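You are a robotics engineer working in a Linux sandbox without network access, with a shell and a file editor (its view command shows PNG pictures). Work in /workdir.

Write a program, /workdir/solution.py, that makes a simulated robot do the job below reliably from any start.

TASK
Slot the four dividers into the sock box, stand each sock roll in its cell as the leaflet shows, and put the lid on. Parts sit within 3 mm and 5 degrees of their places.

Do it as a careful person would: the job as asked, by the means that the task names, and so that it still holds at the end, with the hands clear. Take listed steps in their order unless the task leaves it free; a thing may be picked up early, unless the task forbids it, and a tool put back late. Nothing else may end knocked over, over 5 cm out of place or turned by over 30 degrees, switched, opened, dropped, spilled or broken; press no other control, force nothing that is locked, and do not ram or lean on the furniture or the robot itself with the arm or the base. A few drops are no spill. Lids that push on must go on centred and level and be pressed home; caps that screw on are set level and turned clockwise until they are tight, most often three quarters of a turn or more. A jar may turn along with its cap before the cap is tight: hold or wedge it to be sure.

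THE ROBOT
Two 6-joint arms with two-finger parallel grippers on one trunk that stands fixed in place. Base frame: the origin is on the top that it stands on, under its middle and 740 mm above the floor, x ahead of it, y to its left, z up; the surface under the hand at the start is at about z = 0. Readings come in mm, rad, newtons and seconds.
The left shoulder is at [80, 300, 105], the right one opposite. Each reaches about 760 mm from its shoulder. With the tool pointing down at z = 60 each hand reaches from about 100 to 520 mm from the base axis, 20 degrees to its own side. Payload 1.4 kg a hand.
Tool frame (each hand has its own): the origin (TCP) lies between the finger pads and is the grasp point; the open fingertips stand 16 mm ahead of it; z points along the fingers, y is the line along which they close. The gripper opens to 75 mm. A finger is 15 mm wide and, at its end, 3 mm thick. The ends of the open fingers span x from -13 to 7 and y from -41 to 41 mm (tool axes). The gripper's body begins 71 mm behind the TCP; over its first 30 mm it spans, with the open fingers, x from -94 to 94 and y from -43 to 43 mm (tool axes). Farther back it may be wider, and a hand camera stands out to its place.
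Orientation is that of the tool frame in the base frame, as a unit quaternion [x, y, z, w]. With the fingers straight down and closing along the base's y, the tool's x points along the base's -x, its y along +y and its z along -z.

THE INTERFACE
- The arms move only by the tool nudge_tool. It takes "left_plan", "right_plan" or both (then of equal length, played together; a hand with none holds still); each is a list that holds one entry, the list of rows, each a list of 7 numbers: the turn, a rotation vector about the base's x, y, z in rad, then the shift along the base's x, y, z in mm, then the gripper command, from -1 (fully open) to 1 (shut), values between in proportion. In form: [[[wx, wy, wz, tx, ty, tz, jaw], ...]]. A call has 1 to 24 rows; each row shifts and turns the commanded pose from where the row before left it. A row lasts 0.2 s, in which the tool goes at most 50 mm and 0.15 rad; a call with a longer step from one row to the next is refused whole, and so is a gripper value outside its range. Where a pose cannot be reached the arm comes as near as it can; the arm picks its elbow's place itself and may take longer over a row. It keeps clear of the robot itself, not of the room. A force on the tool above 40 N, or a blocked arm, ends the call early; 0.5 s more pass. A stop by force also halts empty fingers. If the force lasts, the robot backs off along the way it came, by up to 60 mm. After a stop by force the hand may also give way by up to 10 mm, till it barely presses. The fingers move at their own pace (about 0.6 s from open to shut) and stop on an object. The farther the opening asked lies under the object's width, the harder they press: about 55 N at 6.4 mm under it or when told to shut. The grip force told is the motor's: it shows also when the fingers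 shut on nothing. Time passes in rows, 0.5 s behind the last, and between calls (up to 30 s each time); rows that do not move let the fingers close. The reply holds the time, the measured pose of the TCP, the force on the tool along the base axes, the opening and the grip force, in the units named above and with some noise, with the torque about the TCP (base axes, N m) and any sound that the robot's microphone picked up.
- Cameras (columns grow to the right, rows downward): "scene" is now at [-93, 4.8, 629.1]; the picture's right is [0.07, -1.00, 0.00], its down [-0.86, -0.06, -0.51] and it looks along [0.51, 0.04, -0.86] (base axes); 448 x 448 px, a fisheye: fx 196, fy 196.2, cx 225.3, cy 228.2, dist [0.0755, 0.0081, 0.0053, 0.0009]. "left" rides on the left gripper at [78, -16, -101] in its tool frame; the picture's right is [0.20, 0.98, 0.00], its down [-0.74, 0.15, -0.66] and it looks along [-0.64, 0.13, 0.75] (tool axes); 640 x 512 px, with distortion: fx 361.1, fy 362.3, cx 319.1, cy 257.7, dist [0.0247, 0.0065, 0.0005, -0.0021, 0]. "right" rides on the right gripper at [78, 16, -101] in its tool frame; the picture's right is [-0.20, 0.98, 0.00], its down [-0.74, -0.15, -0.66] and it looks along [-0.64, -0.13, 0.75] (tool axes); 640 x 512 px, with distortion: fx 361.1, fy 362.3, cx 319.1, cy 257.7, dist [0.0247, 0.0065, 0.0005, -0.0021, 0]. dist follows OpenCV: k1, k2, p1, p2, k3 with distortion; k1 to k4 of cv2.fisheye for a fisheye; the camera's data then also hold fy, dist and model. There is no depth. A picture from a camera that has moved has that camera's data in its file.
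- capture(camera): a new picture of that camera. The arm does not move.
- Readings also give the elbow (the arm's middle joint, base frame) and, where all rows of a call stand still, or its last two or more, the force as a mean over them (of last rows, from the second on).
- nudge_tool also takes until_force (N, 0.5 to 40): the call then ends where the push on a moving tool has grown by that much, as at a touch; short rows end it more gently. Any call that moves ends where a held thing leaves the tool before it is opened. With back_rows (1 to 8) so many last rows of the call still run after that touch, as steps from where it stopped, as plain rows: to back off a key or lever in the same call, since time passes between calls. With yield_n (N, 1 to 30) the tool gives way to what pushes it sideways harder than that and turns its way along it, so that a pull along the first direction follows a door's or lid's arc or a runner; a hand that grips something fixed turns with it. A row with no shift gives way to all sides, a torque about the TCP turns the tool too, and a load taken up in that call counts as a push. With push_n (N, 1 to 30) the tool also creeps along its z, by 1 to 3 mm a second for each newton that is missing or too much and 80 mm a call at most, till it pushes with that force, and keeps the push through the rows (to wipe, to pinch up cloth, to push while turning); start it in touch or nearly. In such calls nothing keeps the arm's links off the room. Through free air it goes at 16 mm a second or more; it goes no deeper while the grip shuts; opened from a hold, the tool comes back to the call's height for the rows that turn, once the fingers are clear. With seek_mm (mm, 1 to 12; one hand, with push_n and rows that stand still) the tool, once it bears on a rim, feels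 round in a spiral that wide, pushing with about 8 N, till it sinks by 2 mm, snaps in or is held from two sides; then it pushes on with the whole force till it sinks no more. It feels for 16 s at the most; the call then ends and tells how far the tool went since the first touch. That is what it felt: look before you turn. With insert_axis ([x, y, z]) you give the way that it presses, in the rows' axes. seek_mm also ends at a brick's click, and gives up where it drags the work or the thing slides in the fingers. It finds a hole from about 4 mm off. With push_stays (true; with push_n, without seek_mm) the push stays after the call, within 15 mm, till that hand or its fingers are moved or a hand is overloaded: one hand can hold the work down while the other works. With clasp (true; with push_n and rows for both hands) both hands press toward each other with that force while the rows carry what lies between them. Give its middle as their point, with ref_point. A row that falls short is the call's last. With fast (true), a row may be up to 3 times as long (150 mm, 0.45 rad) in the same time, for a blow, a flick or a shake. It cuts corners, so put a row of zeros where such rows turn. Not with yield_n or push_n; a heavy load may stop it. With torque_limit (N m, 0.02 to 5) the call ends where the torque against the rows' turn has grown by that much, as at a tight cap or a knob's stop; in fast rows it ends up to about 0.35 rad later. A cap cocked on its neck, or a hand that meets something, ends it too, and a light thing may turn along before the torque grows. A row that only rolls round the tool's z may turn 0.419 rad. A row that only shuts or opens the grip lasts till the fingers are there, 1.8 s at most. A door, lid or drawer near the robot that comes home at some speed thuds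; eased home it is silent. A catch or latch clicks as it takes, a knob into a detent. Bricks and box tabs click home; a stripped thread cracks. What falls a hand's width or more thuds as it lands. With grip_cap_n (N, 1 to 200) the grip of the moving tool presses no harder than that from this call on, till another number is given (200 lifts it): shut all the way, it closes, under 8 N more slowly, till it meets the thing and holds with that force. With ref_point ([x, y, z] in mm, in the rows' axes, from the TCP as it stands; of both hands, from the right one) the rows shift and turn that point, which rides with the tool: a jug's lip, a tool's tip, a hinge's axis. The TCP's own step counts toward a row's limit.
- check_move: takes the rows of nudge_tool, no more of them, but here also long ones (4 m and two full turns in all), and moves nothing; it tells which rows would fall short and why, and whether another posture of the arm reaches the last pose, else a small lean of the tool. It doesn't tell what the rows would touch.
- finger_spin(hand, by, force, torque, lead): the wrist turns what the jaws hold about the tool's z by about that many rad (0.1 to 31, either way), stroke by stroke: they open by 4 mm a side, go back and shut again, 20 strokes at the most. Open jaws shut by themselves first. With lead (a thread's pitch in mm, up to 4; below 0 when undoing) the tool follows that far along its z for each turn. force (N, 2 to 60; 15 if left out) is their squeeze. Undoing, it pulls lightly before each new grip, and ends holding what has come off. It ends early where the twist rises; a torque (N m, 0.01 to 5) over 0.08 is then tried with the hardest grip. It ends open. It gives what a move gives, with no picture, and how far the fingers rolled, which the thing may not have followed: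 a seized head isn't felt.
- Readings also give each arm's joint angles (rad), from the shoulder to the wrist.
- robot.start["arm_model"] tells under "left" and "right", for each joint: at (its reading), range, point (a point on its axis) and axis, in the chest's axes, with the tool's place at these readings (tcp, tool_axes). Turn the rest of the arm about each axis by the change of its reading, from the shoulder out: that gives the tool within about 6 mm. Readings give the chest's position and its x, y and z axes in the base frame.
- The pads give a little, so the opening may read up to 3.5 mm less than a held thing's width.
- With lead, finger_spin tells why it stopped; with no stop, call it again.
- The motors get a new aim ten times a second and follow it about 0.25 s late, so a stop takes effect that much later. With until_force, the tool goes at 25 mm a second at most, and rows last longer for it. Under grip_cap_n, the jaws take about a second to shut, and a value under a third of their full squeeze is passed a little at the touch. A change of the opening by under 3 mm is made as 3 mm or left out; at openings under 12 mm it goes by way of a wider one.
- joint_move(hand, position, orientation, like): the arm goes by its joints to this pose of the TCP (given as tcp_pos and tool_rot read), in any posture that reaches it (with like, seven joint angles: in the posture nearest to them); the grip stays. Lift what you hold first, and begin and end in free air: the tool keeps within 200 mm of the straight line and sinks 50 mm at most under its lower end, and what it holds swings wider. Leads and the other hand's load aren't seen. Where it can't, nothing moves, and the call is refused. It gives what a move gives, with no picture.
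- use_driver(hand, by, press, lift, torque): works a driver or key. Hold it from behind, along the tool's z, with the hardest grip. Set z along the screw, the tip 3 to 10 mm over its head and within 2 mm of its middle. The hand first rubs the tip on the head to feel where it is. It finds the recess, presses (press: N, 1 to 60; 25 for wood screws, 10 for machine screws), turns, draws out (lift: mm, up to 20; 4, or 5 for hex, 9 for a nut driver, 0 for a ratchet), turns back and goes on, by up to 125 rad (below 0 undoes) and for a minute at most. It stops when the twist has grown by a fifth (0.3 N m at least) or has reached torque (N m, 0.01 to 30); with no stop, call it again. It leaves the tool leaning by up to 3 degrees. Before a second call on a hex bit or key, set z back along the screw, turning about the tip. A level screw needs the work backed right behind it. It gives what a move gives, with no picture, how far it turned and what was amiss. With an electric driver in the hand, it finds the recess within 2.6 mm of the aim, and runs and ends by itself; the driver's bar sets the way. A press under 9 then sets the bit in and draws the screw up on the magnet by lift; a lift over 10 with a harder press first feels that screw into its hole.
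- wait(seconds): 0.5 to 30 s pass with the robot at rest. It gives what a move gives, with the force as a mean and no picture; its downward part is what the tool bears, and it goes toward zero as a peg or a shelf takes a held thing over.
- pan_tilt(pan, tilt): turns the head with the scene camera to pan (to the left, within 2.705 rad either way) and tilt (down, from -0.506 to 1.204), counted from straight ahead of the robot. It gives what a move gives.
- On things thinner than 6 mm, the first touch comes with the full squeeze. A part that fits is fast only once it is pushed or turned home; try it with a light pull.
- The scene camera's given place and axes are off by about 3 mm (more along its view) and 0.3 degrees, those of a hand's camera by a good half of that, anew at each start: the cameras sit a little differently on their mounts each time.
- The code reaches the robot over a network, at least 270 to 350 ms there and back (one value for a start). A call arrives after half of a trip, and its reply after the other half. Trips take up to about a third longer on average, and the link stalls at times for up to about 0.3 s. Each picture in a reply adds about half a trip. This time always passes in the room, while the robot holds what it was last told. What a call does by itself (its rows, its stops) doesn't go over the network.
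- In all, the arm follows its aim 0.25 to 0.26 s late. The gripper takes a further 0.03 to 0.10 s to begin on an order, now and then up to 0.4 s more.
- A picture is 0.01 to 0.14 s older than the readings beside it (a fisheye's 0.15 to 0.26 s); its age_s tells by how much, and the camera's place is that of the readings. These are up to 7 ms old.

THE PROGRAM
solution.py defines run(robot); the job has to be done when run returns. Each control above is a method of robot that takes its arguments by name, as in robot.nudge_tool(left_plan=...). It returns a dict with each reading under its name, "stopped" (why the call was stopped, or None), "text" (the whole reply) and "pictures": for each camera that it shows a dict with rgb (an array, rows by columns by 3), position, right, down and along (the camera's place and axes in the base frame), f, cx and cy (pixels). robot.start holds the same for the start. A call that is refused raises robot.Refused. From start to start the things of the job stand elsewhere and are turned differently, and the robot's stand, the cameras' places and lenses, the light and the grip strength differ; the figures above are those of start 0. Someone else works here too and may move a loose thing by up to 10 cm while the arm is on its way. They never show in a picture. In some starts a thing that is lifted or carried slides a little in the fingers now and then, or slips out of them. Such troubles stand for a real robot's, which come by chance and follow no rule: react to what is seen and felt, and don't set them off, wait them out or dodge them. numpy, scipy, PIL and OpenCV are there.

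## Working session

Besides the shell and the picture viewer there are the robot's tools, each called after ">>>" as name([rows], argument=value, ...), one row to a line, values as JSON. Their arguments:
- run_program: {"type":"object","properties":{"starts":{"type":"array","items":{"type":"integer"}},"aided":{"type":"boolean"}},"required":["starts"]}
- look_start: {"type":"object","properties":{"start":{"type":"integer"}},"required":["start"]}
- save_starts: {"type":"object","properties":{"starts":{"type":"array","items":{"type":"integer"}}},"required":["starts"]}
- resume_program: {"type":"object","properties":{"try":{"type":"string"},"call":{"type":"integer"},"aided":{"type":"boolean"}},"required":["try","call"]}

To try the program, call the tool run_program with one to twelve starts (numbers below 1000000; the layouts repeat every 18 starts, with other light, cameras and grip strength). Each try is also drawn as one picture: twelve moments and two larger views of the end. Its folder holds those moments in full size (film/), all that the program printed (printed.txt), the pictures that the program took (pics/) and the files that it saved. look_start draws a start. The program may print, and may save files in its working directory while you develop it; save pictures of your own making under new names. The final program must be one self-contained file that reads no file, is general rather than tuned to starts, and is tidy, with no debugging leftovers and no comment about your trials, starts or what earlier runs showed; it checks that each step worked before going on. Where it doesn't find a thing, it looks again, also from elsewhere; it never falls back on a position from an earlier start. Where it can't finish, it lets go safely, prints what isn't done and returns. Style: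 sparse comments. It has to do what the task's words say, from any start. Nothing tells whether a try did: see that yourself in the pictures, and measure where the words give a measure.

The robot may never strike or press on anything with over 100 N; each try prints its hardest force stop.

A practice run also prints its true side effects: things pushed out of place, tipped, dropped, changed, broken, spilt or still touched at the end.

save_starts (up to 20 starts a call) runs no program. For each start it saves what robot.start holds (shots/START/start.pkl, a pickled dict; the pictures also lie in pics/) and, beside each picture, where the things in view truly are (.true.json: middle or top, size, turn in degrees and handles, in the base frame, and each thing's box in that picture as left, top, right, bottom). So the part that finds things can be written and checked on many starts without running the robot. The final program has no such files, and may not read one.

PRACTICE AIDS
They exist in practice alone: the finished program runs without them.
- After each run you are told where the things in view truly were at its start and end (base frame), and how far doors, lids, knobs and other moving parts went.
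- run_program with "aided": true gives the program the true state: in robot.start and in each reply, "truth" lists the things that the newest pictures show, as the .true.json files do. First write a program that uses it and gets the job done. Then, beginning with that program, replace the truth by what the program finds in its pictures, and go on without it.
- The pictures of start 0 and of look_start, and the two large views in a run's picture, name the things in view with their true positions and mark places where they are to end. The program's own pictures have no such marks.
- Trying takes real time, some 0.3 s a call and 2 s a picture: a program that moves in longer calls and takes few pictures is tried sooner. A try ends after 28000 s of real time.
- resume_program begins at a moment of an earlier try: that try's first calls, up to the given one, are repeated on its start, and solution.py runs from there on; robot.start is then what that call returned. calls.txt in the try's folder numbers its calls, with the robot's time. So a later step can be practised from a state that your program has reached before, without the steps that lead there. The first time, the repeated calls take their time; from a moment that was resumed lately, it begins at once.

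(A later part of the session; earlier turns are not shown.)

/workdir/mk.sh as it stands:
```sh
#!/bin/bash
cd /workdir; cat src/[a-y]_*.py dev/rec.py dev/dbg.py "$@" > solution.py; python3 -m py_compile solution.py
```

```bash
cd /workdir && cat src/b_arm.py
```

```text
# ---------------------------------------------------------------- arms

LINK = 45.0


class Solid:
    """A block about the frame T, widened by a radius."""

    def __init__(self, T, half, radius=0.0):
        self.T, self.back, self.half, self.radius = T, inv(T), np.array(half, float), radius

    def hull(self):
        P = grid(*[[-1, 0, 1]] * 3) * self.half
        return apply(self.T, (P[:, None] + ring(self.radius, 0, 8)).reshape(-1, 3))

    def gap(self, P):
        d = np.abs(apply(self.back, P)) - self.half
        a, b, c = np.moveaxis(d, -1, 0)
        flat = np.hypot(np.maximum(a, 0), np.maximum(b, 0)) + np.minimum(np.maximum(a, b), 0) - self.radius
        return np.hypot(np.maximum(flat, 0), np.maximum(c, 0)) + np.minimum(np.maximum(flat, c), 0)


def block(T, half, height, radius=0.0):
    return Solid(T @ frame(Z * height / 2), [*half, height / 2], radius)


def post(p, radius, height):
    return block(frame([p[0], p[1], 0]), [0, 0], height, radius)


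MAST = [Solid(frame([-83, 0, 305], rot(-Y * 0.32)), [17, 15, 270]), block(frame(), [36, 36], 70), post([0, 0], 52, 40)]
KEEP_OFF = [Solid(frame([-68, 0, 305], rot(-Y * 0.32)), [0, 0, 285], 32), block(frame([-4, 0, 0]), [41, 41], 80), post([-4, 0], 34, 112), post([0, 0], 57, 52)]


def link_points(P):
    """Points along the links, from the wrist to the shoulder."""
    return np.stack([P[:, 5], P[:, 4]] + [P[:, j] + s * (P[:, j - 1] - P[:, j]) for j in (3, 2) for s in np.arange(5) / 5] + [P[:, 1]], 1)


def hand_hulls(width):
    """Convex parts of the hand that its camera sees, in the tool frame."""
    tip = [[9, 0, 17], [9, 3, 17], [-5, 0, 17], [-5, 3, 17]]
    knee = [[9, 0, -13], [9, 8, -13], [-26, 0, -10], [-26, 8, -13]]
    root = [[10, 28, -52], [10, 28, -72], [10, 0, -72], [-62, 0, -62], [-62, 28, -62]]
    parts = [(np.array(P) + [0, width / 2, 0]) * [1, s, 1] for s in (1, -1) for P in (tip + knee, knee + root)]
    return parts + [grid([-60, 10], np.array([-38, 28]) + width / 2, [-63, -75]), grid([-90, 8], [-46, 46], [-70, -85])]


def hand_balls(width, side):
    """Rows of x, y, z and radius that fill the hand, in the tool frame."""
    finger = np.array([[6.5, 1.5, 14.5, 1.5], [-2.5, 1.5, 14.5, 1.5], [5.5, 2.5, 2, 2.5], [-11, 2.5, 2, 2.5], [4, 3.8, -12, 3.8],
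                       [-9, 3.8, -12, 3.8], [-22, 3.8, -12, 3.8], [1, 7, -26, 7], [-15, 7, -26, 7], [-30, 7, -28, 7],
                       [-2, 12, -45, 12], [-22, 12, -45, 12], [-42, 12, -48, 12], [-4, 14, -62, 14], [-48, 14, -62, 14]])
    finger[:, 1] += width / 2
    body = np.r_[np.c_[grid([-78, -52, -26, 0], [-30, 0, 30], [-86]), np.full(12, 17)], np.c_[grid([-90], [-40, 40], [-76, -96]), np.full(4, 6)]]
    return np.r_[finger, finger * [1, -1, 1, 1], body, [[78, -16 * side, -101, 22], [45, -10 * side, -112, 16]]]


class Arm:
    # How far off may be: the joints' zeros, the tool's frame, the arm's foot, and each joint by its play.
    ERRORS = np.r_[np.array([0.5, 0.2, 0.5, 2, 2, 2, 0.3, 0.3, 0.3]) * DEG, 2, 2, 2, np.array([0.3, 1, 0.1]) * DEG, 7, 7, 2,
                   np.array([0.13, 0.13, 0.08, 0.16, 0.2, 0.1]) * DEG]
    SAG = 0.0019 * DEG  # of the shoulder, for each mm that the wrist stands out

    def __init__(self, robot, name, chest):
        self.robot, self.name, self.side = robot, name, 1 if name == 'left' else -1
        self.kin = Kinematics(robot.start['arm_model'][name], chest)
        self.read(robot.start)
        self.aim, self.sent, self.opening, self.adrift, self.calibrated = self.q, self.kin.pose(self.q), 75.0, False, False
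        self.held, self.hold = None, None  # the thing in the fingers, and its frame in the tool's
        self.stand = [post(self.kin.base, 61, 120), block(frame(self.kin.base - Y * 50 * self.side), [45, 61], 48)]
        self.barred = []  # joint angles that the robot would not go to
        self.lag = np.array([[-2, -2, -4, -6, -7, -9], [2, 4, 2, 8, 7, 9]]) / 1000
        self.mount = inv(self.told) @ View(robot.start['pictures'][name]).T
        self.bias, self.doubt, self.seen_at = np.zeros(24), np.diag(self.ERRORS ** 2), self.q
        self.raised = self.kin.solve([tool_at(self.kin.base + [r, 0, z], 0, lean * DEG) for r, z, lean in
                                      ((270, 195, 15), (350, 215, 28), (200, 190, 10), (300, 260, 40), (430, 230, 40))])

    def read(self, reply):
        """Takes the readings; the tool's pose is told more finely than the joints."""
        name = self.name
        q = np.array(reply[name + '_joint angles'])[Kinematics.JOINTS]
        self.told = frame(reply[name + '_tcp_pos'], Rot.from_quat(reply[name + '_tool_rot']).as_matrix())
        weight = np.array([1000, 1000, 1000, 8, 8, 8])
        J = self.kin.jacobian(q) * weight[:, None]
        self.q = q + np.linalg.solve(J.T @ J + 800 ** 2 * np.eye(6), J.T @ (weight * untwist(inv(self.kin.pose(q)) @ self.told)))
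        self.reply, self.width, self.force = reply, reply[name + '_width'], np.array(reply[name + '_wrist_force'])

    def offset(self, q):
        wrist = self.kin.chain(np.nan_to_num(q))[1][:, 5] - self.kin.base
        return self.bias[:6] + self.bias[18:] + np.outer(self.SAG * np.hypot(wrist[:, 0], wrist[:, 1]), np.eye(6)[1])

    def foot(self):
        return frame(self.kin.base) @ twist(self.bias[12:18]) @ frame(-self.kin.base)

    def chain(self, q):
        """True tool frames and joint points, as far as the camera has shown them."""
        T, P, _ = self.kin.chain(q + self.offset(q))
        return self.foot() @ T @ twist(self.bias[6:12]), apply(self.foot(), P)

    def pose(self, q=None):
        return self.chain(self.q if q is None else q)[0][0]

    def solve(self, goals):
        q = self.kin.solve(inv(self.foot()) @ np.asarray(goals) @ inv(twist(self.bias[6:12])))
        return q - self.offset(q - self.offset(q))

    def effect(self):
        """Twist of the camera for each error."""
        J = self.kin.jacobian(self.q)
        return adjoint(inv(self.mount)) @ np.c_[J, np.eye(6), adjoint(inv(self.pose()) @ frame(self.kin.base)), J]

    def camera(self):
        """The camera's frame and its covariance; the joints' play is known only near where it was last seen."""
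        keep = np.r_[np.ones(18), np.full(6, np.exp(-np.linalg.norm(self.q - self.seen_at) / 0.5 - 0.05))]
        self.bias, self.seen_at = self.bias * keep, self.q
        self.doubt = self.doubt * np.outer(keep, keep) + np.diag((1 - keep ** 2) * self.ERRORS ** 2)
        return self.pose() @ self.mount, self.effect() @ self.doubt @ self.effect().T

    def learn(self, error, C):
        """Takes in by what twist the camera was seen to be off."""
        H = self.effect()
        gain = self.doubt @ H.T @ np.linalg.inv(H @ self.doubt @ H.T + C)
        self.bias = self.bias + gain @ error
        self.doubt = self.doubt - gain @ H @ self.doubt

    def forget(self, T, C):
        """Allows for the frame T, which the arm goes by, to be off by the covariance C."""
        A = adjoint(shifted(T, -self.kin.base))
        self.doubt[12:18, 12:18] += A @ C @ A.T
        self.calibrated = False

    def centre(self, y):
        """Moves the tool's frame sideways to where the pads were seen to meet."""
        self.bias[10] += y
        self.mount, self.hold = shifted(self.mount, -Y * y), shifted(self.hold, -Y * y)

    def gaps(self, q, solids, width=None):
        """For rows of joint angles: the least gap of arm and load to the robot or the solids, and the height of hand and load."""
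        def parts(T, P):
            return np.einsum('nij,kj->nki', T[:, :3, :3], balls[:, :3]) + T[:, None, :3, 3], link_points(P)

        def least(solids, hand, links, pad=0.0):
            points, radii = np.concatenate([hand, links], 1), np.r_[balls[:, 3] + pad, np.full(links.shape[1], LINK)]
            return [(solid.gap(points) - radii).min(1) for solid in solids]

        q, balls = np.nan_to_num(q), hand_balls(self.opening if width is None else width, self.side)
        if self.held:
            balls = np.r_[balls, np.c_[apply(self.hold, self.held.balls[:, :3]), self.held.balls[:, 3]]]
        hand, links = parts(*self.kin.chain(q)[:2])  # the robot keeps clear of itself by its readings
        own = np.linalg.norm(hand[:, :, None] - links[:, None, -6:], axis=3).min(2) - LINK - 3
        gaps = [(own - balls[:, 3]).min(1)] + least(self.stand, hand, links[:, :0]) + least(KEEP_OFF, hand, links)
        gaps += [150 * (np.linalg.norm(q - at, axis=1) - 0.15) for at in self.barred]
        hand, links = parts(*self.chain(q))
        gaps += [links[..., 2].min(1) - LINK] + least(solids, hand, links[:, :-1], 0.1 * np.maximum(-40 - balls[:, 2], 0))
        return np.c_[np.min(gaps, 0), (hand[..., 2] - balls[:, 3]).min(1)]

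    def body(self):
        """The arm as solids."""
        T, P = self.chain(self.q)
        links = [Solid(frame(p), [0, 0, LINK], LINK) for p in link_points(P)[0]]
        return links + self.stand + [Solid(T[0] @ frame([0, 0, -55]), [100, 60, 75])]

    def send(self, aims):
        """Plays a row for each of the aimed joint angles. The robot rounds rows, so what is cut off goes into the next."""
        rows = []
        for T in self.kin.chain(aims)[0]:
            turn, shift = rotvec(T[:3, :3] @ self.sent[:3, :3].T).round(4), (T - self.sent)[:3, 3].round(1)
            self.sent = frame(self.sent[:3, 3] + shift, rot(turn) @ self.sent[:3, :3])
            rows.append([*turn.tolist(), *shift.tolist(), float(1 - self.opening / 37.5)])
        self.aim = aims[-1]
        for i in range(0, len(rows), 24):
            self.read(self.robot.nudge_tool(**{self.name + '_plan': [rows[i:i + 24]]}))
            if short := 'out of reach' in self.reply['text']:
                self.barred.append(aims[min(np.linalg.norm(aims - self.q, axis=1).argmin() + 1, len(aims) - 1)])
            if self.reply['stopped'] or short:
                self.aim, self.sent, self.adrift = self.q, self.kin.pose(self.q), True
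                raise Trouble(f"{self.name} arm stopped: {self.reply['stopped'] or 'out of reach'}")
            if self.dropped():
                raise Trouble(f'the {self.held} has left the fingers')

    def dropped(self):
        return self.held and self.width < self.held.width / 2 - 0.5

    def steps(self, a, b, pace):
        """Joint angles from a to b, so close that the tool goes about pace mm from one to the next."""
        T = self.kin.chain(np.linspace(a, b, 9))[0]
        way = np.linalg.norm(np.diff(T[:, :3, 3], axis=0), axis=1).max()
        turn = np.linalg.norm(rotvec(T[1:, :3, :3] @ T[:-1, :3, :3].transpose(0, 2, 1)), axis=1).max()
        return np.linspace(a, b, 1 + max(1, int(np.ceil(8 * max(way, 310 * turn) / pace))))[1:]

    def follow(self, path, pace=40.0, learn=0.2):
        """Follows joint angles, aiming past each by what friction holds the joint back."""
        aims, at, way = [self.aim], self.q, np.zeros(6)
        for q in path:
            go = np.abs(q - at) > 0.0007
            way = np.where(go, np.sign(q - at), way)
            aims += list(self.steps(aims[-1], np.where(go, q - np.where(way > 0, *self.lag), aims[-1]), pace))
            at = np.where(go, q, at)
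        ease = [aims[-1] + (aims[-2] - aims[-1]) * s for s in (0.4, 0.1, 0, 0)]
        self.send(aims[1:-1] + ease)
        miss = np.clip(self.q - self.aim - np.where(way > 0, *self.lag), -0.006, 0.006) * (way != 0)
        self.lag += learn * miss * np.array([np.where(way > 0, 1, 0.3), np.where(way > 0, 0.3, 1)])

    def glide(self, goal, pace=15.0, learn=0.2):
        """Goes straight to a pose."""
        T = self.pose()
        d = untwist(inv(T) @ goal)
        n = int(max(np.linalg.norm(d[3:]), 310 * np.linalg.norm(d[:3])) / pace * 1.1) + 1
        path = self.solve([T @ twist(d * (k + 1) / n) for k in range(n)])
        if self.kin.margin(path).min() < -0.01:
            raise Trouble(f'{self.name} arm cannot reach')
        self.follow(path, min(2 * pace + 6, 42), learn)

    def sink(self, goal, heights, give, learn=0.0):
        """Goes down to a pose by steps, till something holds it back by more than give; returns the height that is left."""
        left = heights[0]
        for height in heights:
            height = max(height, left - give - 1.5)
            self.glide(shifted(goal, Z * height), 3, learn)
            left = (self.pose() - goal)[2, 3]
            if left > height + give or self.force[2] > 25:
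                break
        return left

    def settle(self, goal, point=(0, 0, 0), near=0.7, turn=0.006, tries=5):
        """Creeps to a pose; the big joints make up, at the point, for steps that are too fine for the wrist."""
        for _ in range(tries):
            e = untwist(inv(self.pose()) @ goal)
            off = e[3:] + np.cross(e[:3], point)
            if np.linalg.norm(off) < near and np.linalg.norm(e[:3]) < turn:
                break
            J = self.kin.jacobian(self.q)
            dq = np.linalg.solve(J, e)
            dq[3:] *= np.abs(dq[3:]) > 0.6 * turn
            J = J[3:] + np.cross(J[:3].T, point).T
            dq[:3] = np.linalg.solve(J[:, :3], off - J[:, 3:] @ dq[3:])
            self.follow([self.q + np.clip(dq, -0.1, 0.1)], 8, 0.4)

    def way_up(self, T, height, back=0.0):
        """Joint angles that rise from a pose; they tip the tool and draw it in no more than the reach asks for."""
        radial = (T[:3, 3] - self.kin.base) * [1, 1, 0]
        out, behind, draw = unit(radial), unit(np.cross(Z, T[:3, 1])), np.clip(0.75 * (np.linalg.norm(radial) - 250), -75, 150)
        for tip in sorted(np.arange(-21, 31, 3) * DEG, key=abs):
            q = self.solve([frame(T[:3, 3] + Z * height * s + (behind * back - out * tip * draw) * s ** 2,
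                                  rot(np.cross(out, Z) * tip * s ** 2) @ T[:3, :3]) for s in np.linspace(0, 1, 7)])
            if self.kin.margin(q).min() > 0.02:
                return q
        raise Trouble(f'{self.name} arm cannot reach')

    def rise(self, height=95.0):
        """Goes up till hand and load are that high."""
        missing = height - self.gaps([self.q], [])[0, 1]
        if missing > 3:
            self.follow(self.way_up(self.pose(), missing)[1:], 20)

    def travel(self, goal, solids):
        """Goes to joint angles above the rolls, by way of raised poses or a random search where the straight way is blocked."""
        start, known = self.q, {}
        ends = self.gaps([start, goal], solids) - 2

        def free(a, b, gain=45):
            if (key := (a.tobytes(), b.tobytes(), gain)) not in known:
                q = self.steps(a, b, 10)
                need = np.minimum(*(end + np.outer(np.linalg.norm(q - at, axis=1), [gain, 45]) for end, at in zip(ends, (start, goal))))
                known[key] = (self.gaps(q, solids) >= np.minimum(need, [15, 15 + ROLL_H])).all()
            return known[key]

        def vias(raised, *ends):
            return [np.r_[a[0], raised[1:5], b[5]] for a, b in ends]

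        middle, ways = (start + goal) / 2, [[]]
        for q in self.raised:
            ways += [vias(q, (a, a)) for a in (middle, start, goal)]
            ways += [vias(q, (start, start), (goal, goal)), vias(q, (start, start), (start, goal), (goal, goal)),
                     vias(q, (start, start), (goal, start), (goal, goal)), vias(q, (start, start), (start, 0 * q), (goal, 0 * q), (goal, goal))]
            ways += [vias(q, (start, start)) + vias(p, (goal, goal)) for p in self.raised]
        ways = sorted(([start, *way, goal] for way in ways), key=lambda way: np.linalg.norm(np.diff(way, axis=0), axis=1).sum())
        way = next((way[1:] for way in ways if all(free(a, b) for a, b in zip(way, way[1:]))), None)
        self.follow(way or self.search(start, goal, lambda a, b: free(a, b, 8)))
        if self.adrift:
            with suppress(self.robot.Refused):
                self.read(self.robot.joint_move(hand=self.name, position=self.sent[:3, 3].tolist(), like=self.reply[self.name + '_joint angles'],
                                                orientation=Rot.from_matrix(self.sent[:3, :3]).as_quat().tolist()))
                self.adrift = False

    def search(self, start, goal, free):
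        """A way between joint angles: trees of free steps grow from both ends till they meet."""
        def nearest(tree, q):
            return min(tree, key=lambda way: np.linalg.norm(way[-1] - q))

        trees, rng = ([[start]], [[goal]]), np.random.default_rng(0)
        for k in range(3000):
            target = np.clip(rng.normal((start + goal) / 2, np.abs(start - goal) / 2 + 0.4), self.kin.low + [0.1, 0.1, 0.4, 0.1, 0.1, 0.1], self.kin.high - 0.1)
            way = nearest(trees[k % 2], target)
            q = way[-1] + unit(target - way[-1]) * min(0.35, np.linalg.norm(target - way[-1]))
            if self.pose(q)[2, 2] < -0.6 and free(way[-1], q):
                trees[k % 2].append(way + [q])
                other = nearest(trees[1 - k % 2], q)
                if free(q, other[-1]):
                    way, short = (way + [q] + other[::-1])[::-1 if k % 2 else 1], []
                    while len(way) > 1:
                        way = way[next((i for i in range(len(way) - 1, 1, -1) if free(way[0], way[i])), 1):]
                        short.append(way[0])
                    return short
        raise Trouble(f'no free way for the {self.name} arm')

    def grip(self, opening):
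        """The fingers shake the arm toward its aim, so the aim is first brought to where it stands."""
        self.send([self.q - self.lag.mean(0)] * 2)
        self.opening = opening
        self.send([self.aim] * 3)

    def look(self, picture, table):
        view = View(picture, table)
        view.T, view.C = self.camera()
        for P in hand_hulls(self.width):
            view.hide(apply(inv(self.mount), P), 6)
        return view

    def fix(self, view, model, T):
        """Corrects the arm's pose and the view's by a thing that stands at T."""
        A = adjoint(inv(view.T) @ T)
        back = np.linalg.inv(A)
        fit = Fit(view, model, T, back @ view.C @ back.T + spread(0.15, 0.7), 50 if view.C[2, 2] > DEG ** 2 / 4 else 25)
        if fit.hits >= 25 and fit.share > 0.55 and fit.strain < 45:
            C = np.linalg.inv(fit.H + np.linalg.inv(spread(30, 300)))
            self.learn(-A @ C @ fit.pull, A @ (C + spread(0.05, 0.2)) @ A.T)
            view.T, view.C = self.pose() @ self.mount, self.effect() @ self.doubt @ self.effect().T
            fit.good = True
        return fit
```

```bash
cd /workdir && ./mk.sh dev/r1.py && cat dev/opt.txt && cat src/c_view.py src/d_find.py
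```

```text
{}


# ---------------------------------------------------------------- pictures

class View:
    """A picture with its lens; T is the camera's frame."""

    def __init__(self, picture, table=100.0):
        self.rgb = cv2.GaussianBlur(np.asarray(picture['rgb'], np.float32), (0, 0), 0.6) + 4
        self.size = np.array(self.rgb.shape[1::-1])
        self.f, self.c = np.array([picture['f'], picture.get('fy', picture['f'])]), np.array([picture['cx'], picture['cy']])
        self.k = np.r_[picture.get('dist', []), np.zeros(5)]
        self.fisheye = picture.get('model') == 'fisheye'
        self.T = frame(picture['position'], Rot.from_matrix(np.array([picture[a] for a in ('right', 'down', 'along')]).T).as_matrix())
        self.free = np.ones(self.rgb.shape[:2], np.uint8)
        self.balance(table)

    def balance(self, table):
        """Measures colours against the table's: tone holds the logs of brightness, red to green and blue to green."""
        r, g, b = np.moveaxis(self.rgb / np.float32(table), -1, 0)
        self.light = (r + g + 0.5 * b) / 2.5
        self.channels = np.stack([r - b, self.light, 4 * r - 5.8 * g + 1.8 * b], -1)
        self.tone = np.log(np.stack([np.cbrt(r * g * b), r / g, b / g], -1))
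        warm = self.tone[..., 1] - self.tone[..., 2]
        self.wood = np.clip((warm - 0.25) / 0.25, 0, 1) * (self.tone[..., 1] < 0.75 * warm) * (self.tone[..., 1] > 0.1)

    def pixels(self, P):
        """Pixels of points in the camera's frame."""
        x, y, z = np.moveaxis(P, -1, 0)
        k = self.k
        if self.fisheye:
            r = np.hypot(x, y) + 1e-9
            t = np.minimum(np.arctan2(r, z), 1.5)
            s = t * np.polyval([*k[3::-1], 1], t * t) / r
            return np.stack([x * s, y * s], -1) * self.f + self.c
        z = np.maximum(z, 0.3 * np.hypot(x, y) + 1e-6)
        x, y = x / z, y / z
        r2 = x * x + y * y
        s = np.polyval([k[4], k[1], k[0], 1], np.minimum(r2, 2))
        return np.stack([x * s + 2 * k[2] * x * y + k[3] * (r2 + 2 * x * x), y * s + 2 * k[3] * x * y + k[2] * (r2 + 2 * y * y)], -1) * self.f + self.c

    def project(self, P):
        return self.pixels(apply(inv(self.T), P))

    def at(self, image, uv):
        flat = uv.reshape(-1, uv.shape[-2], 2).astype(np.float32)
        return cv2.remap(image, flat, None, cv2.INTER_LINEAR).reshape(uv.shape[:-1] + image.shape[2:])

    def sample(self, image, P):
        """An image's values at points of the room, and whether these are in sight."""
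        uv = self.project(P)
        return self.at(image, uv), self.at(self.free, uv) > 0

    def hide(self, P, pad=3):
        """Marks the outline of points in the camera's frame as covered."""
        if not self.fisheye:
            a, b = P[P[:, 2] > 5, None], P[P[:, 2] <= 5]
            P = np.r_[a[:, 0], (a + (b - a) * (a[..., 2:] - 5) / (a[..., 2:] - b[:, 2:])).reshape(-1, 3)]
            if not len(P):
                return
            area, P = cv2.intersectConvexConvex(cv2.convexHull(np.float32(P[:, :2] / P[:, 2:])), np.float32([[-1, -1], [1, -1], [1, 1], [-1, 1]]))
            if area <= 0:
                return
            P = np.c_[P[:, 0], np.ones(len(P))]
        hull = cv2.convexHull(self.pixels(P).round().astype(np.int32))
        cv2.fillConvexPoly(self.free, hull, 0)
        cv2.polylines(self.free, [hull], True, 0, 2 * pad + 1)

    def cover(self, solids, pad=1):
        for solid in solids:
            self.hide(apply(inv(self.T), solid.hull()), pad)


WARM, LIGHT, RED, ANY = range(4)  # oak is the warmest thing in sight, walnut the reddest


def edge(a, b, side, channel, step=5.0, weight=1.0):
    """Rows of point, tangent, the side on which the channel is higher, that channel and a weight."""
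    a, b = np.asarray(a, float), np.asarray(b, float)
    n = max(1, round(np.linalg.norm(b - a) / step))
    return np.c_[a + np.outer((np.arange(n) + 0.5) / n, b - a), np.tile([*unit(b - a), *side, channel, weight], (n, 1))]


def sides(half):
    """Outward normal, tangent, distance and half length of a rectangle's sides."""
    return [(s * u, t, a, b) for u, t, (a, b) in ((X, Y, half), (Y, X, half[::-1])) for s in (1, -1)]


def profiles(view, E, T, reach):
    """Contrast across each edge point in sight, and how its pixel moves across the edge with a twist of T."""
    P = apply(T, E[:, :3])
    uv = view.pixels(P)
    keep = (P[:, 2] > 20) & (uv > 3).all(1) & (uv < view.size - 4).all(1)
    E, P, uv = E[keep], P[keep], uv[keep]
    if not len(E):
        return E, uv, np.zeros((0, 2 * reach + 1)), np.zeros(0, bool), np.zeros((0, 6))
    t = unit(view.pixels(P + E[:, 3:6] @ T[:3, :3].T) - uv)
    n = t @ [[0, 1], [-1, 0]]
    n *= np.where(((view.pixels(P + E[:, 6:9] @ T[:3, :3].T) - uv) * n).sum(1) < 0, -1, 1)[:, None]
    across = uv[:, None] + np.arange(-reach - 1, reach + 2)[:, None] * n[:, None]
    value = sum(view.at(view.channels, across + s * t[:, None]) for s in (-2, 0, 2)) / 3
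    g = (value[:, 2:] - value[:, :-2]) / (uniform_filter1d(value[..., 1], 9, axis=1)[:, 1:-1, None] + 0.1)
    g = np.choose(E[:, 9:10].astype(int), [*np.moveaxis(g, 2, 0), np.linalg.norm(g[..., :2], axis=2)])
    free = view.at(view.free, across[:, 1:-1]) > 0
    J = np.stack([((view.pixels(apply(T @ twist(d), E[:, :3])) - uv) * n).sum(1) / d.sum() for d in np.diag([1e-4] * 3 + [0.02] * 3)], 1)
    return E, uv, g * free, free.all(1), J


class Fit:
    """Fits a model's edges, from the frame T with the covariance C; model(eye) lists the edges seen from eye."""

    def __init__(self, view, model, T, C, search=50):
        self.T, self.C, self.hits, self.share, self.score, self.strain, self.good = T, C, 0, 0.0, 0, 0.0, False
        start, prior, d = inv(view.T) @ T, np.linalg.inv(C), np.zeros(6)

        def look(reach):
            T = start @ twist(d)
            return profiles(view, model(inv(T)[:3, 3]), T, reach)

        if search:
            E, _, g, _, J = look(search)
            if len(E) < 8:
                return
            rng, S, strength = np.random.default_rng(0), 1.5 * C, np.tanh(np.maximum(g, 0) / 0.1).astype(np.float32)
            for blur in np.geomspace(max(search / 8, 1.5), 1, 8):
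                soft = cv2.GaussianBlur(strength, (0, 1), blur) * np.sqrt(blur) * E[:, 10:11]
                D = rng.multivariate_normal(d, S, 1200, method='cholesky')
                k = np.clip((D @ J.T).round().astype(int) + search, 0, 2 * search)
                best = D[np.argsort(0.5 * ((D @ prior) * D).sum(1) - soft[np.arange(len(E)), k].sum(1))[:60]]
                d, S = best[:20].mean(0), 1.3 * np.cov(best.T) + 1e-4 * C
        for reach in (2, 2, 2) if view.fisheye else (6, 4, 3, 3, 2):
            E, uv, g, free, J = look(reach + 1)
            if free.sum() < 8:
                return
            k = 1 + np.argmax(g[:, 1:-1] * np.exp(-0.25 * np.linspace(-1, 1, 2 * reach + 1) ** 2), 1)
            a, b, c = (g[np.arange(len(g)), k + i] for i in (-1, 0, 1))
            good = free & (b > 0.025) & (b >= np.maximum(a, c))
            off = k - reach - 1 + np.clip(0.5 * (a - c) / np.minimum(a - 2 * b + c, -1e-6), -0.5, 0.5)
            step = np.zeros(6)
            for _ in range(6):
                w = good * E[:, 10] * np.minimum(b / 0.1, 1) ** 2 / (1 + ((off - J @ step) / (0.3 * reach)) ** 2) ** 2 / 0.8 ** 2
                H = J.T @ (J * w[:, None])
                step = np.linalg.solve(H + prior, J.T @ (w * off) - prior @ d)
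            d = untwist(twist(d) @ twist(step))
        self.edges, self.uv, self.free, self.hit = E, uv, free, good & (np.abs(off - J @ step) < 1)
        self.T, self.C, self.d, self.H = T @ twist(d), np.linalg.inv(H + prior), d, H
        self.pull, self.strain = (H + prior) @ d, d @ prior @ d
        self.hits, self.share, self.score = self.hit.sum(), self.hit.sum() / free.sum(), 2 * self.hit.sum() - free.sum()


def fit_twice(views, model, T, C, search=50):
    """A fit in each of two views, each begun from the other."""
    second = Fit(views[1], model, Fit(views[0], model, T, C, search).T, C / 4, 20)
    return Fit(views[0], model, second.T, C / 9, 10), second


def fit_along(view, model, T, C):
    """The best of several fits that begin at T and beside it, along its x."""
    return max((Fit(view, model, T @ frame(X * d), C, 40) for d in (0, -14, 14, -28, 28)), key=lambda fit: fit.score)


# ---------------------------------------------------------------- finding things

# Tones of the socks, as View.tone measures them.
SOCKS = {'black': (-0.8, 0.02, 0.02), 'grey': (-0.02, 0.01, 0.0), 'white': (0.45, 0.03, -0.04),
         'blue': (-0.31, -0.28, 0.43), 'green': (-0.41, -0.4, -0.34), 'teal': (-0.27, -0.62, 0.01),
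         'red': (-0.41, 0.79, -0.04), 'yellow': (0.0, 0.17, -0.87), 'pink': (0.22, 0.38, 0.11)}
MAP_X, MAP_Y = np.arange(-240, 960, 4.0), np.arange(-640, 1000, 4.0)
MAP = grid(MAP_X, MAP_Y).reshape(len(MAP_X), len(MAP_Y), 2)


def level(P, z):
    return np.concatenate([P[..., :2], np.full(P.shape[:-1] + (1,), z)], -1)


def outline(half, z, step=12.0):
    return np.concatenate([edge(u * a - t * b + z * Z, u * a + t * b + z * Z, u, 0, step)[:, :3] for u, t, a, b in sides(half)])


def match(view, image, inside, outside, yaws=(0.0,), hidden=0.5):
    """For each yaw, a map of the table: the image's mean at a shape's inside points less that at its outside points."""
    points = np.r_[inside, outside]
    weights = np.r_[np.full(len(inside), 1 / len(inside)), np.full(len(outside), -1 / len(outside))]
    half = int(np.linalg.norm(points[:, :2], axis=1).max() / 4) + 1
    score = np.zeros((len(yaws), *MAP.shape[:2]), np.float32)
    for z in np.unique(points[:, 2]):
        value, free = view.sample(image, level(MAP, z))
        plane, on = np.float32((value - hidden) * free), points[:, 2] == z
        for k, yaw in enumerate(yaws):
            kernel = np.zeros((2 * half + 1,) * 2, np.float32)
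            np.add.at(kernel, tuple(((points[on] @ rot(Z * yaw).T)[:, :2] / 4).round().astype(int).T + half), weights[on])
            score[k] += cv2.filter2D(plane, -1, kernel, borderType=cv2.BORDER_CONSTANT)
    return score


def best_match(score, yaws):
    k, i, j = np.unravel_index(score.argmax(), score.shape)
    return upright([*MAP[i, j], 0], yaws[k]), score.max()


def flat(turn, shift, rise=0.5):
    """Covariance for a thing that stands on the table."""
    return np.diag(np.array([0.1 * DEG, 0.1 * DEG, turn * DEG, shift, shift, rise]) ** 2)


def levelled(T, z=0.0):
    return upright([T[0, 3], T[1, 3], z], yaw_of(T))


def box_outline(eye):
    return np.concatenate([edge(u * a - t * (b - 5) + Z * z, u * a + t * (b - 5) + Z * z, -u, WARM, 8)
                           for u, t, a, b in sides(BOX) for z in [RIM if eye @ u < a else 0]])


def find_box(view):
    yaws = np.arange(-90, 90, 4) * DEG
    T, score = best_match(match(view, view.wood, np.r_[outline(BOX - 7, 0), outline(BOX - 7, RIM), outline(BOX / 2, RIM)],
                                np.r_[outline(BOX + 45, 0), outline(BOX + 25, RIM)], yaws), yaws)
    fit = Fit(view, box_outline, T, flat(3, 8), 8)
    if score > 0.4 and fit.share > 0.5:
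        T = levelled(fit.T)
        return T if T[:3, 0] @ T[:3, 3] > 0 else T @ upright([0, 0, 0], np.pi)


def frame_edges(eye, bar, z):
    """Both borders of the lit top of a wooden frame as big as the box."""
    return np.concatenate([edge(u * (a - d) - t * (b - d - 3) + Z * z, u * (a - d) + t * (b - d - 3) + Z * z, u * s, channel)
                           for u, t, a, b in sides(BOX) for d, s, channel in ((0, -1, WARM if eye @ u < a else LIGHT), (bar, 1, LIGHT))])


def box_edges(eye):
    return frame_edges(eye, WALL, RIM)


def lid_edges(eye):
    """The lid's frame has its origin under the plug. Of the knob, its foot shows and the far side of its top."""
    def arc(radius, z, angles, channel, weight):
        P = ring(radius, z, 36)[angles] @ rot(Z * np.arctan2(eye[1], eye[0])).T
        return [edge(a, b, -level(a, 0), channel, weight=weight) for a, b in zip(P, P[1:])]

    return np.concatenate([frame_edges(eye, LID_BAR, LID_TOP), *arc(9, LID_TOP - 1, range(-7, 8), WARM, 1),
                           *arc(KNOB_R - 0.8, KNOB_TOP - 0.8, range(13, 24), ANY, 0.5)])


def find_lid(view):
    yaws = np.arange(-90, 90, 3) * DEG
    T, score = best_match(match(view, view.wood, outline(BOX - LID_BAR / 2, LID_TOP),
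                                np.r_[outline(BOX - 35, LID_TOP), outline(BOX + 14, LID_TOP)], yaws), yaws)
    fit = Fit(view, lid_edges, T, flat(2, 5), 4)
    if score > 0.35 and fit.share > 0.4:
        return levelled(fit.T)


def sheet_edges(eye):
    """The leaflet's frame has its origin at the middle of its lower edge, z up the sheet and y to its left."""
    w, h = SHEET[0] / 2, SHEET[1]
    return np.r_[edge(-Y * w, Y * w, Z, LIGHT), edge(Z * h - Y * w, Z * h + Y * w, -Z, LIGHT),
                 edge(Y * w, Y * w + Z * h, -Y, LIGHT), edge(-Y * w, Z * h - Y * w, Y, LIGHT)]


def find_sheet(view, box):
    lean = frame(R=rot(Y * SHEET_LEAN))
    inside = apply(lean, np.r_[grid([0], np.arange(-200, 201, 20), [9]), grid([0], [-203, 203], [40, 80, 120])])
    outside = np.r_[grid([-12], np.arange(-200, 201, 20), [0]), apply(lean, grid([0], [-222, 222], [9, 40, 80, 120]))]
    yaws = yaw_of(box) + np.arange(-40, 41, 2) * DEG
    score = match(view, np.clip((view.light - 1.1) / 0.4, 0, 1) * (view.wood < 0.5), inside, outside, yaws)
    T, score = best_match(score * (apply(inv(box), level(MAP, 0))[..., 0] > BOX[0]), yaws)
    C = adjoint(inv(lean)) @ flat(1.5, 5) @ adjoint(inv(lean)).T + np.diag([0, 2 * DEG, 0, 0, 0, 0]) ** 2
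    fit = Fit(view, sheet_edges, T @ lean, C, 6)
    if score > 0.4:
        return fit.T


def spirals(view, T, reach):
    """Centres, scores and tones of the socks' spirals in the plane of T, the best first."""
    x, y = np.mgrid[-19:20, -19:20]
    r, angle = np.hypot(x, y), np.arctan2(y, x)
    window = np.clip((18 - r) / 3, 0, 1) * np.clip(r / 3, 0, 1)
    window /= window.sum()
    wave = np.exp(1j * (r * 2 * np.pi / SPIRAL - angle))
    sectors = window * np.maximum(np.cos(angle - np.arange(8)[:, None, None] * np.pi / 4), 0) ** 2 * 4
    axis = np.arange(-reach - 19, reach + 20)
    tone, free = view.sample(view.tone, apply(T, grid(axis, axis, [0])).reshape(len(axis), len(axis), 3))
    detail = np.clip(tone[..., 0] - cv2.GaussianBlur(tone[..., 0], (0, 0), 2.5), -0.15, 0.15) * free
    power, seen = (fftconvolve(a, window, 'valid') for a in (detail ** 2, free * 1.0))
    answer = fftconvolve(detail, (window * wave)[::-1, ::-1], 'valid')
    score = np.abs(answer) / np.sqrt(power + 0.015 ** 2) * (seen > 0.8)
    found = []
    for i, j in np.argwhere((score == maximum_filter(score, 35)) & (score > 0.3)):
        if min(i, j) > 0 and max(i, j) < 2 * reach:
            patch = np.s_[i:i + 39, j:j + 39]
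            fine = [0.5 * (a - c) / (a - 2 * b + c) for a, b, c in (score[i - 1:i + 2, j], score[i, j - 1:j + 2])]
            match = (sectors * detail[patch] * (wave * np.conj(answer[i, j])).real).sum((1, 2)) / abs(answer[i, j])
            even = np.sort(match / np.sqrt((sectors * detail[patch] ** 2).sum((1, 2)) + 0.015 ** 2))[:4].mean()
            if even > 0.2:
                found.append((apply(T, np.r_[np.array([i, j]) - reach + fine, 0]), even, np.median(tone[patch][(r < 17) & free[patch]], 0)))
    return sorted(found, key=lambda f: -f[1])


def tone_gap(tone, name):
    """How far a tone lies from a sock's, in standard deviations."""
    want = np.array(SOCKS[name])
    return np.linalg.norm((tone - want) / np.r_[0.2, np.full(2, 0.04 + 0.1 * np.linalg.norm(want[1:]))], axis=-1)


def table_top(view, limit, known):
    """A map of the table within a limiting map: the hull of the places known to be on it, and of the grey patches that they touch."""
    tone, free = view.sample(view.tone, level(MAP, 0))
    grey = np.uint8((np.abs(tone) < [0.3, 0.05, 0.05]).all(-1) & free & limit)
    label = cv2.connectedComponents(cv2.erode(grey, np.ones((7, 7))))[1]
    hull = cv2.convexHull(cv2.findNonZero(np.uint8(np.isin(label, label[known & (label > 0)]) | known)))
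    return cv2.erode(cv2.fillConvexPoly(np.zeros_like(grey), hull, 1), np.ones((5, 5))) > 0


def roll_hints(view):
    """A map of how likely the scene picture makes a roll. Grey shows by its shaded foot, white by its top."""
    shade, maps = view.tone[..., 0], []
    plain = (np.abs(view.tone[..., 1:]) < 0.09).all(-1)
    bare = plain & (np.abs(shade + 0.12) < 0.33)
    for name, tone in SOCKS.items():
        if name == 'grey':
            around = cv2.medianBlur(np.uint8(np.clip(128 + 100 * shade, 0, 255)), 31) / 100 - 1.28
            like = np.clip(cv2.GaussianBlur(np.abs(shade - around), (0, 0), 1.5) / 0.15, 0, 1) * plain * (np.abs(shade + 0.2) < 0.45)
        else:
            lit = view.tone + np.clip(tone[0] - shade, 0, 0.1 if name == 'white' else 0.7)[..., None] * X
            like = np.clip(3.5 - tone_gap(lit, name), 0, 1) * ~bare
        heights = {'grey': (-8, 12), 'white': (52, 64)}.get(name, (4, 32, 60))
        inside, outside = np.concatenate([ring(r, z, 8) for r in (8, 17) for z in heights]), np.r_[ring(42, heights[0]), ring(42, heights[-1])]
        maps.append(match(view, np.float32(np.maximum(like, 0.15 * ~bare)), inside, outside, hidden=0.2)[0])
    return np.max(maps, 0)


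def rack_hints(view):
    """A map of how much wood stands about each place."""
    return match(view, view.wood, np.concatenate([ring(r, TALL / 2, r // 3) for r in (30, 60, 90, 120)]), ring(220, 0, 40), hidden=0)[0]


def divider_edges(kind, held=False, above=-1.0):
    """The divider's frame has its origin at the middle of its lower edge."""
    x, y, c, channel = LENGTH[kind] / 2, THICK[kind] / 2, CHAMFER, ANY if held else WARM if kind == 'long' else RED
    corners = np.array([[x - c, 0, TALL], [c - x, 0, TALL], [-x, 0, TALL - c], [-x, 0, c], [c - x, 0, 0], [x - c, 0, 0], [x, 0, c], [x, 0, TALL - c]])
    ahead = np.roll(corners, -1, 0)
    normals = unit(np.cross(Y, ahead - corners))

    def model(eye):
        E, seen = [], ((eye - corners) * normals).sum(1) > 0
        for k, (a, b, n) in enumerate(zip(corners, ahead, normals)):
            if held or n[2] > -0.5:
                for t in (Y, -Y):
                    if seen[k] != (eye @ t > y):
                        E.append(edge(a + t * y, b + t * y, -n - t, channel, 3))
                    elif seen[k] and n[2] > 0.9:
                        E.append(edge(a + t * y, b + t * y, -t, LIGHT, 3))
            if seen[k] != seen[k - 1]:
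                E.append(edge(a - Y / 2, a + Y / 2, -n - normals[k - 1], channel, weight=4))
            elif seen[k] and abs(a[0]) == x:
                E.append(edge(a - Y / 2, a + Y / 2, Z, LIGHT, weight=3))
        E = np.concatenate(E)
        return E[E[:, 2] > above - 0.5]
    return model


def face_edges(kind):
    """The outline of a divider seen from the side, and with more weight its notches."""
    whole, notches = divider_edges(kind, True), np.outer([-1, 1], X * PITCH[int(kind == 'long')] / 2) + Z * (27 if kind == 'long' else 3)

    def model(eye):
        E, face = whole(eye), Y * np.sign(eye[1]) * THICK[kind] / 2
        return np.concatenate([E[E[:, 9] == ANY]] + [edge(p + X * s, p + X * s + Z * 18, X * s, ANY, 3, 1.5) for p in notches + face for s in (2.2, -2.2)])
    return model


def laid(side):
    """The frame of a divider that lies on a face, from the frame of its middle."""
    return frame(R=rot(X * side * np.pi / 2)) @ frame(-Z * TALL / 2)


def find_lying(views, kind, near):
    """Pairs of fits for a divider that lies near a point: on the table, on other dividers or on the box."""
    slope = np.linalg.norm([cv2.Sobel(views[0].tone, -1, dx, 1 - dx) for dx in (0, 1)], axis=0).sum(-1)
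    image = cv2.GaussianBlur(cv2.dilate(np.clip(slope - 0.3, 0, 1), np.ones((5, 5))), (0, 0), 1.5) - 0.5 * views[0].wood
    half, yaws, likely = np.array([LENGTH[kind], TALL]) / 2, np.arange(-90, 90, 3) * DEG, []
    for z in np.array([4, FLOOR + TALL, RIM]) + 2:
        score = match(views[0], image, outline(half, z, 6), outline(half - 12, z), yaws, 0) - np.linalg.norm(MAP - near[:2], axis=2) / 1500
        likely += [(*best_match(score[k:k + 2], yaws[k:]), z) for k in range(0, len(yaws), 2)]
    A = adjoint(frame(Z * TALL / 2))
    pairs = [fit_twice(views, face_edges(kind), shifted(T, Z * z) @ laid(side), A @ spread([6, 3, 4], 6) @ A.T, 25)
             for T, _, z in sorted(likely, key=lambda f: -f[1])[:12] for side in (1, -1)]
    return [(a, b) for a, b in pairs if min(a.share, b.share) > 0.55 and abs(b.T[2, 1]) > 0.87
            and sum(fit.hit[fit.edges[:, 10] == 1.5].sum() for fit in (a, b)) > 28]


def find_dividers(views, T, clear):
    """Kinds and frames of the dividers that stand about the frame T, roughly along its x, where clear(points) holds."""
    along, across, slopes = np.arange(-260, 261, 2.0), np.arange(-220, 221.0), np.arange(-0.5, 0.5, 0.008)
    ridges, tones = [], []
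    for z in TALL + np.array([0, 4, 8]):
        P = apply(T, grid(along, across, [z])).reshape(len(along), len(across), 3)
        total = count = tone = 0
        for view in views:
            value, free = view.sample(view.channels, P)
            value = cv2.GaussianBlur(value, (0, 0), 0.7, sigmaY=1.5)
            beside = np.maximum(np.roll(value, 4, 1), np.roll(value, -4, 1))
            ridge = (value - beside)[..., [WARM, RED]].max(-1) / (value[..., LIGHT] + 0.2)
            free = cv2.erode(np.uint8(free), np.ones((3, 9)))
            total += free * (np.clip(ridge / 0.12, 0, 1) * (value[..., WARM] > 0.2 * value[..., LIGHT]) * clear(P) - 0.35)
            count, tone = count + free, tone + value * free[..., None]
        ridges.append(np.float32(total / np.maximum(count, 1)))
        tones.append(tone)
    found = []
    while len(found) < 6:
        best = (0,)
        for k, ridge in enumerate(ridges):
            for slope in slopes:
                straight = cv2.warpAffine(ridge, np.array([[1, 2 * slope, along[0] * slope], [0, 1, 0]]), ridge.shape[::-1], flags=17)
                sums = np.cumsum(straight, 0)
                sums = sums[110:] - sums[:-110]
                i, j = np.unravel_index(sums.argmax(), sums.shape)
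                best = max(best, (sums[i, j], k, slope, i, j))
        if best[0] < 20:
            break
        _, k, slope, i, j = best
        line = np.arange(len(along)), np.clip(j + along * slope, 0, len(across) - 1).round().astype(int)
        tone = (tones[k][line] * np.maximum(ridges[k][line], 0)[:, None])[i:i + 110].sum(0)
        kind = 'short' if tone[RED] > tone[WARM] else 'long'
        n = round(LENGTH[kind] / 2 / np.hypot(1, slope))
        sums = np.convolve(ridges[k][line], np.ones(n), 'same')
        x = np.average(along, weights=np.exp(sums - sums.max()))
        found.append((kind, T @ upright([x, across[j] + x * slope, 4 * k], np.arctan(slope))))
        for ridge in ridges:
            ridge[(np.abs(across - across[j] - along[:, None] * slope) < 16) & (np.abs(along - x) < n + 30)[:, None]] = -0.35
    return found


def read_panel(view, sheet):
    """The leaflet's view from above: names of the rolls by cell, back row first and from the left."""
    fit = Fit(view, sheet_edges, sheet, spread(2, 8), 40)
    discs = PANEL + grid([0], [0], [24.5, 0, -24.5])[:, None] + grid([0], [29.3, 0, -29.3], [0])
    tone, free = view.sample(view.tone, apply(fit.T, discs.reshape(9, 1, 3) + ring(5.5, 0)[:, ::-1]))
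    tone = np.median(tone, 1) - [np.median(tone[..., 0]) + 0.15, 0.05, -0.08]
    cost = np.array([tone_gap(tone / 0.65, name) for name in SOCKS]).T
    cells, names = linear_sum_assignment(cost ** 2)
    if fit.share > 0.5 and free.all() and cost[cells, names].max() < 5:
        return [list(SOCKS)[k] for k in names]
```

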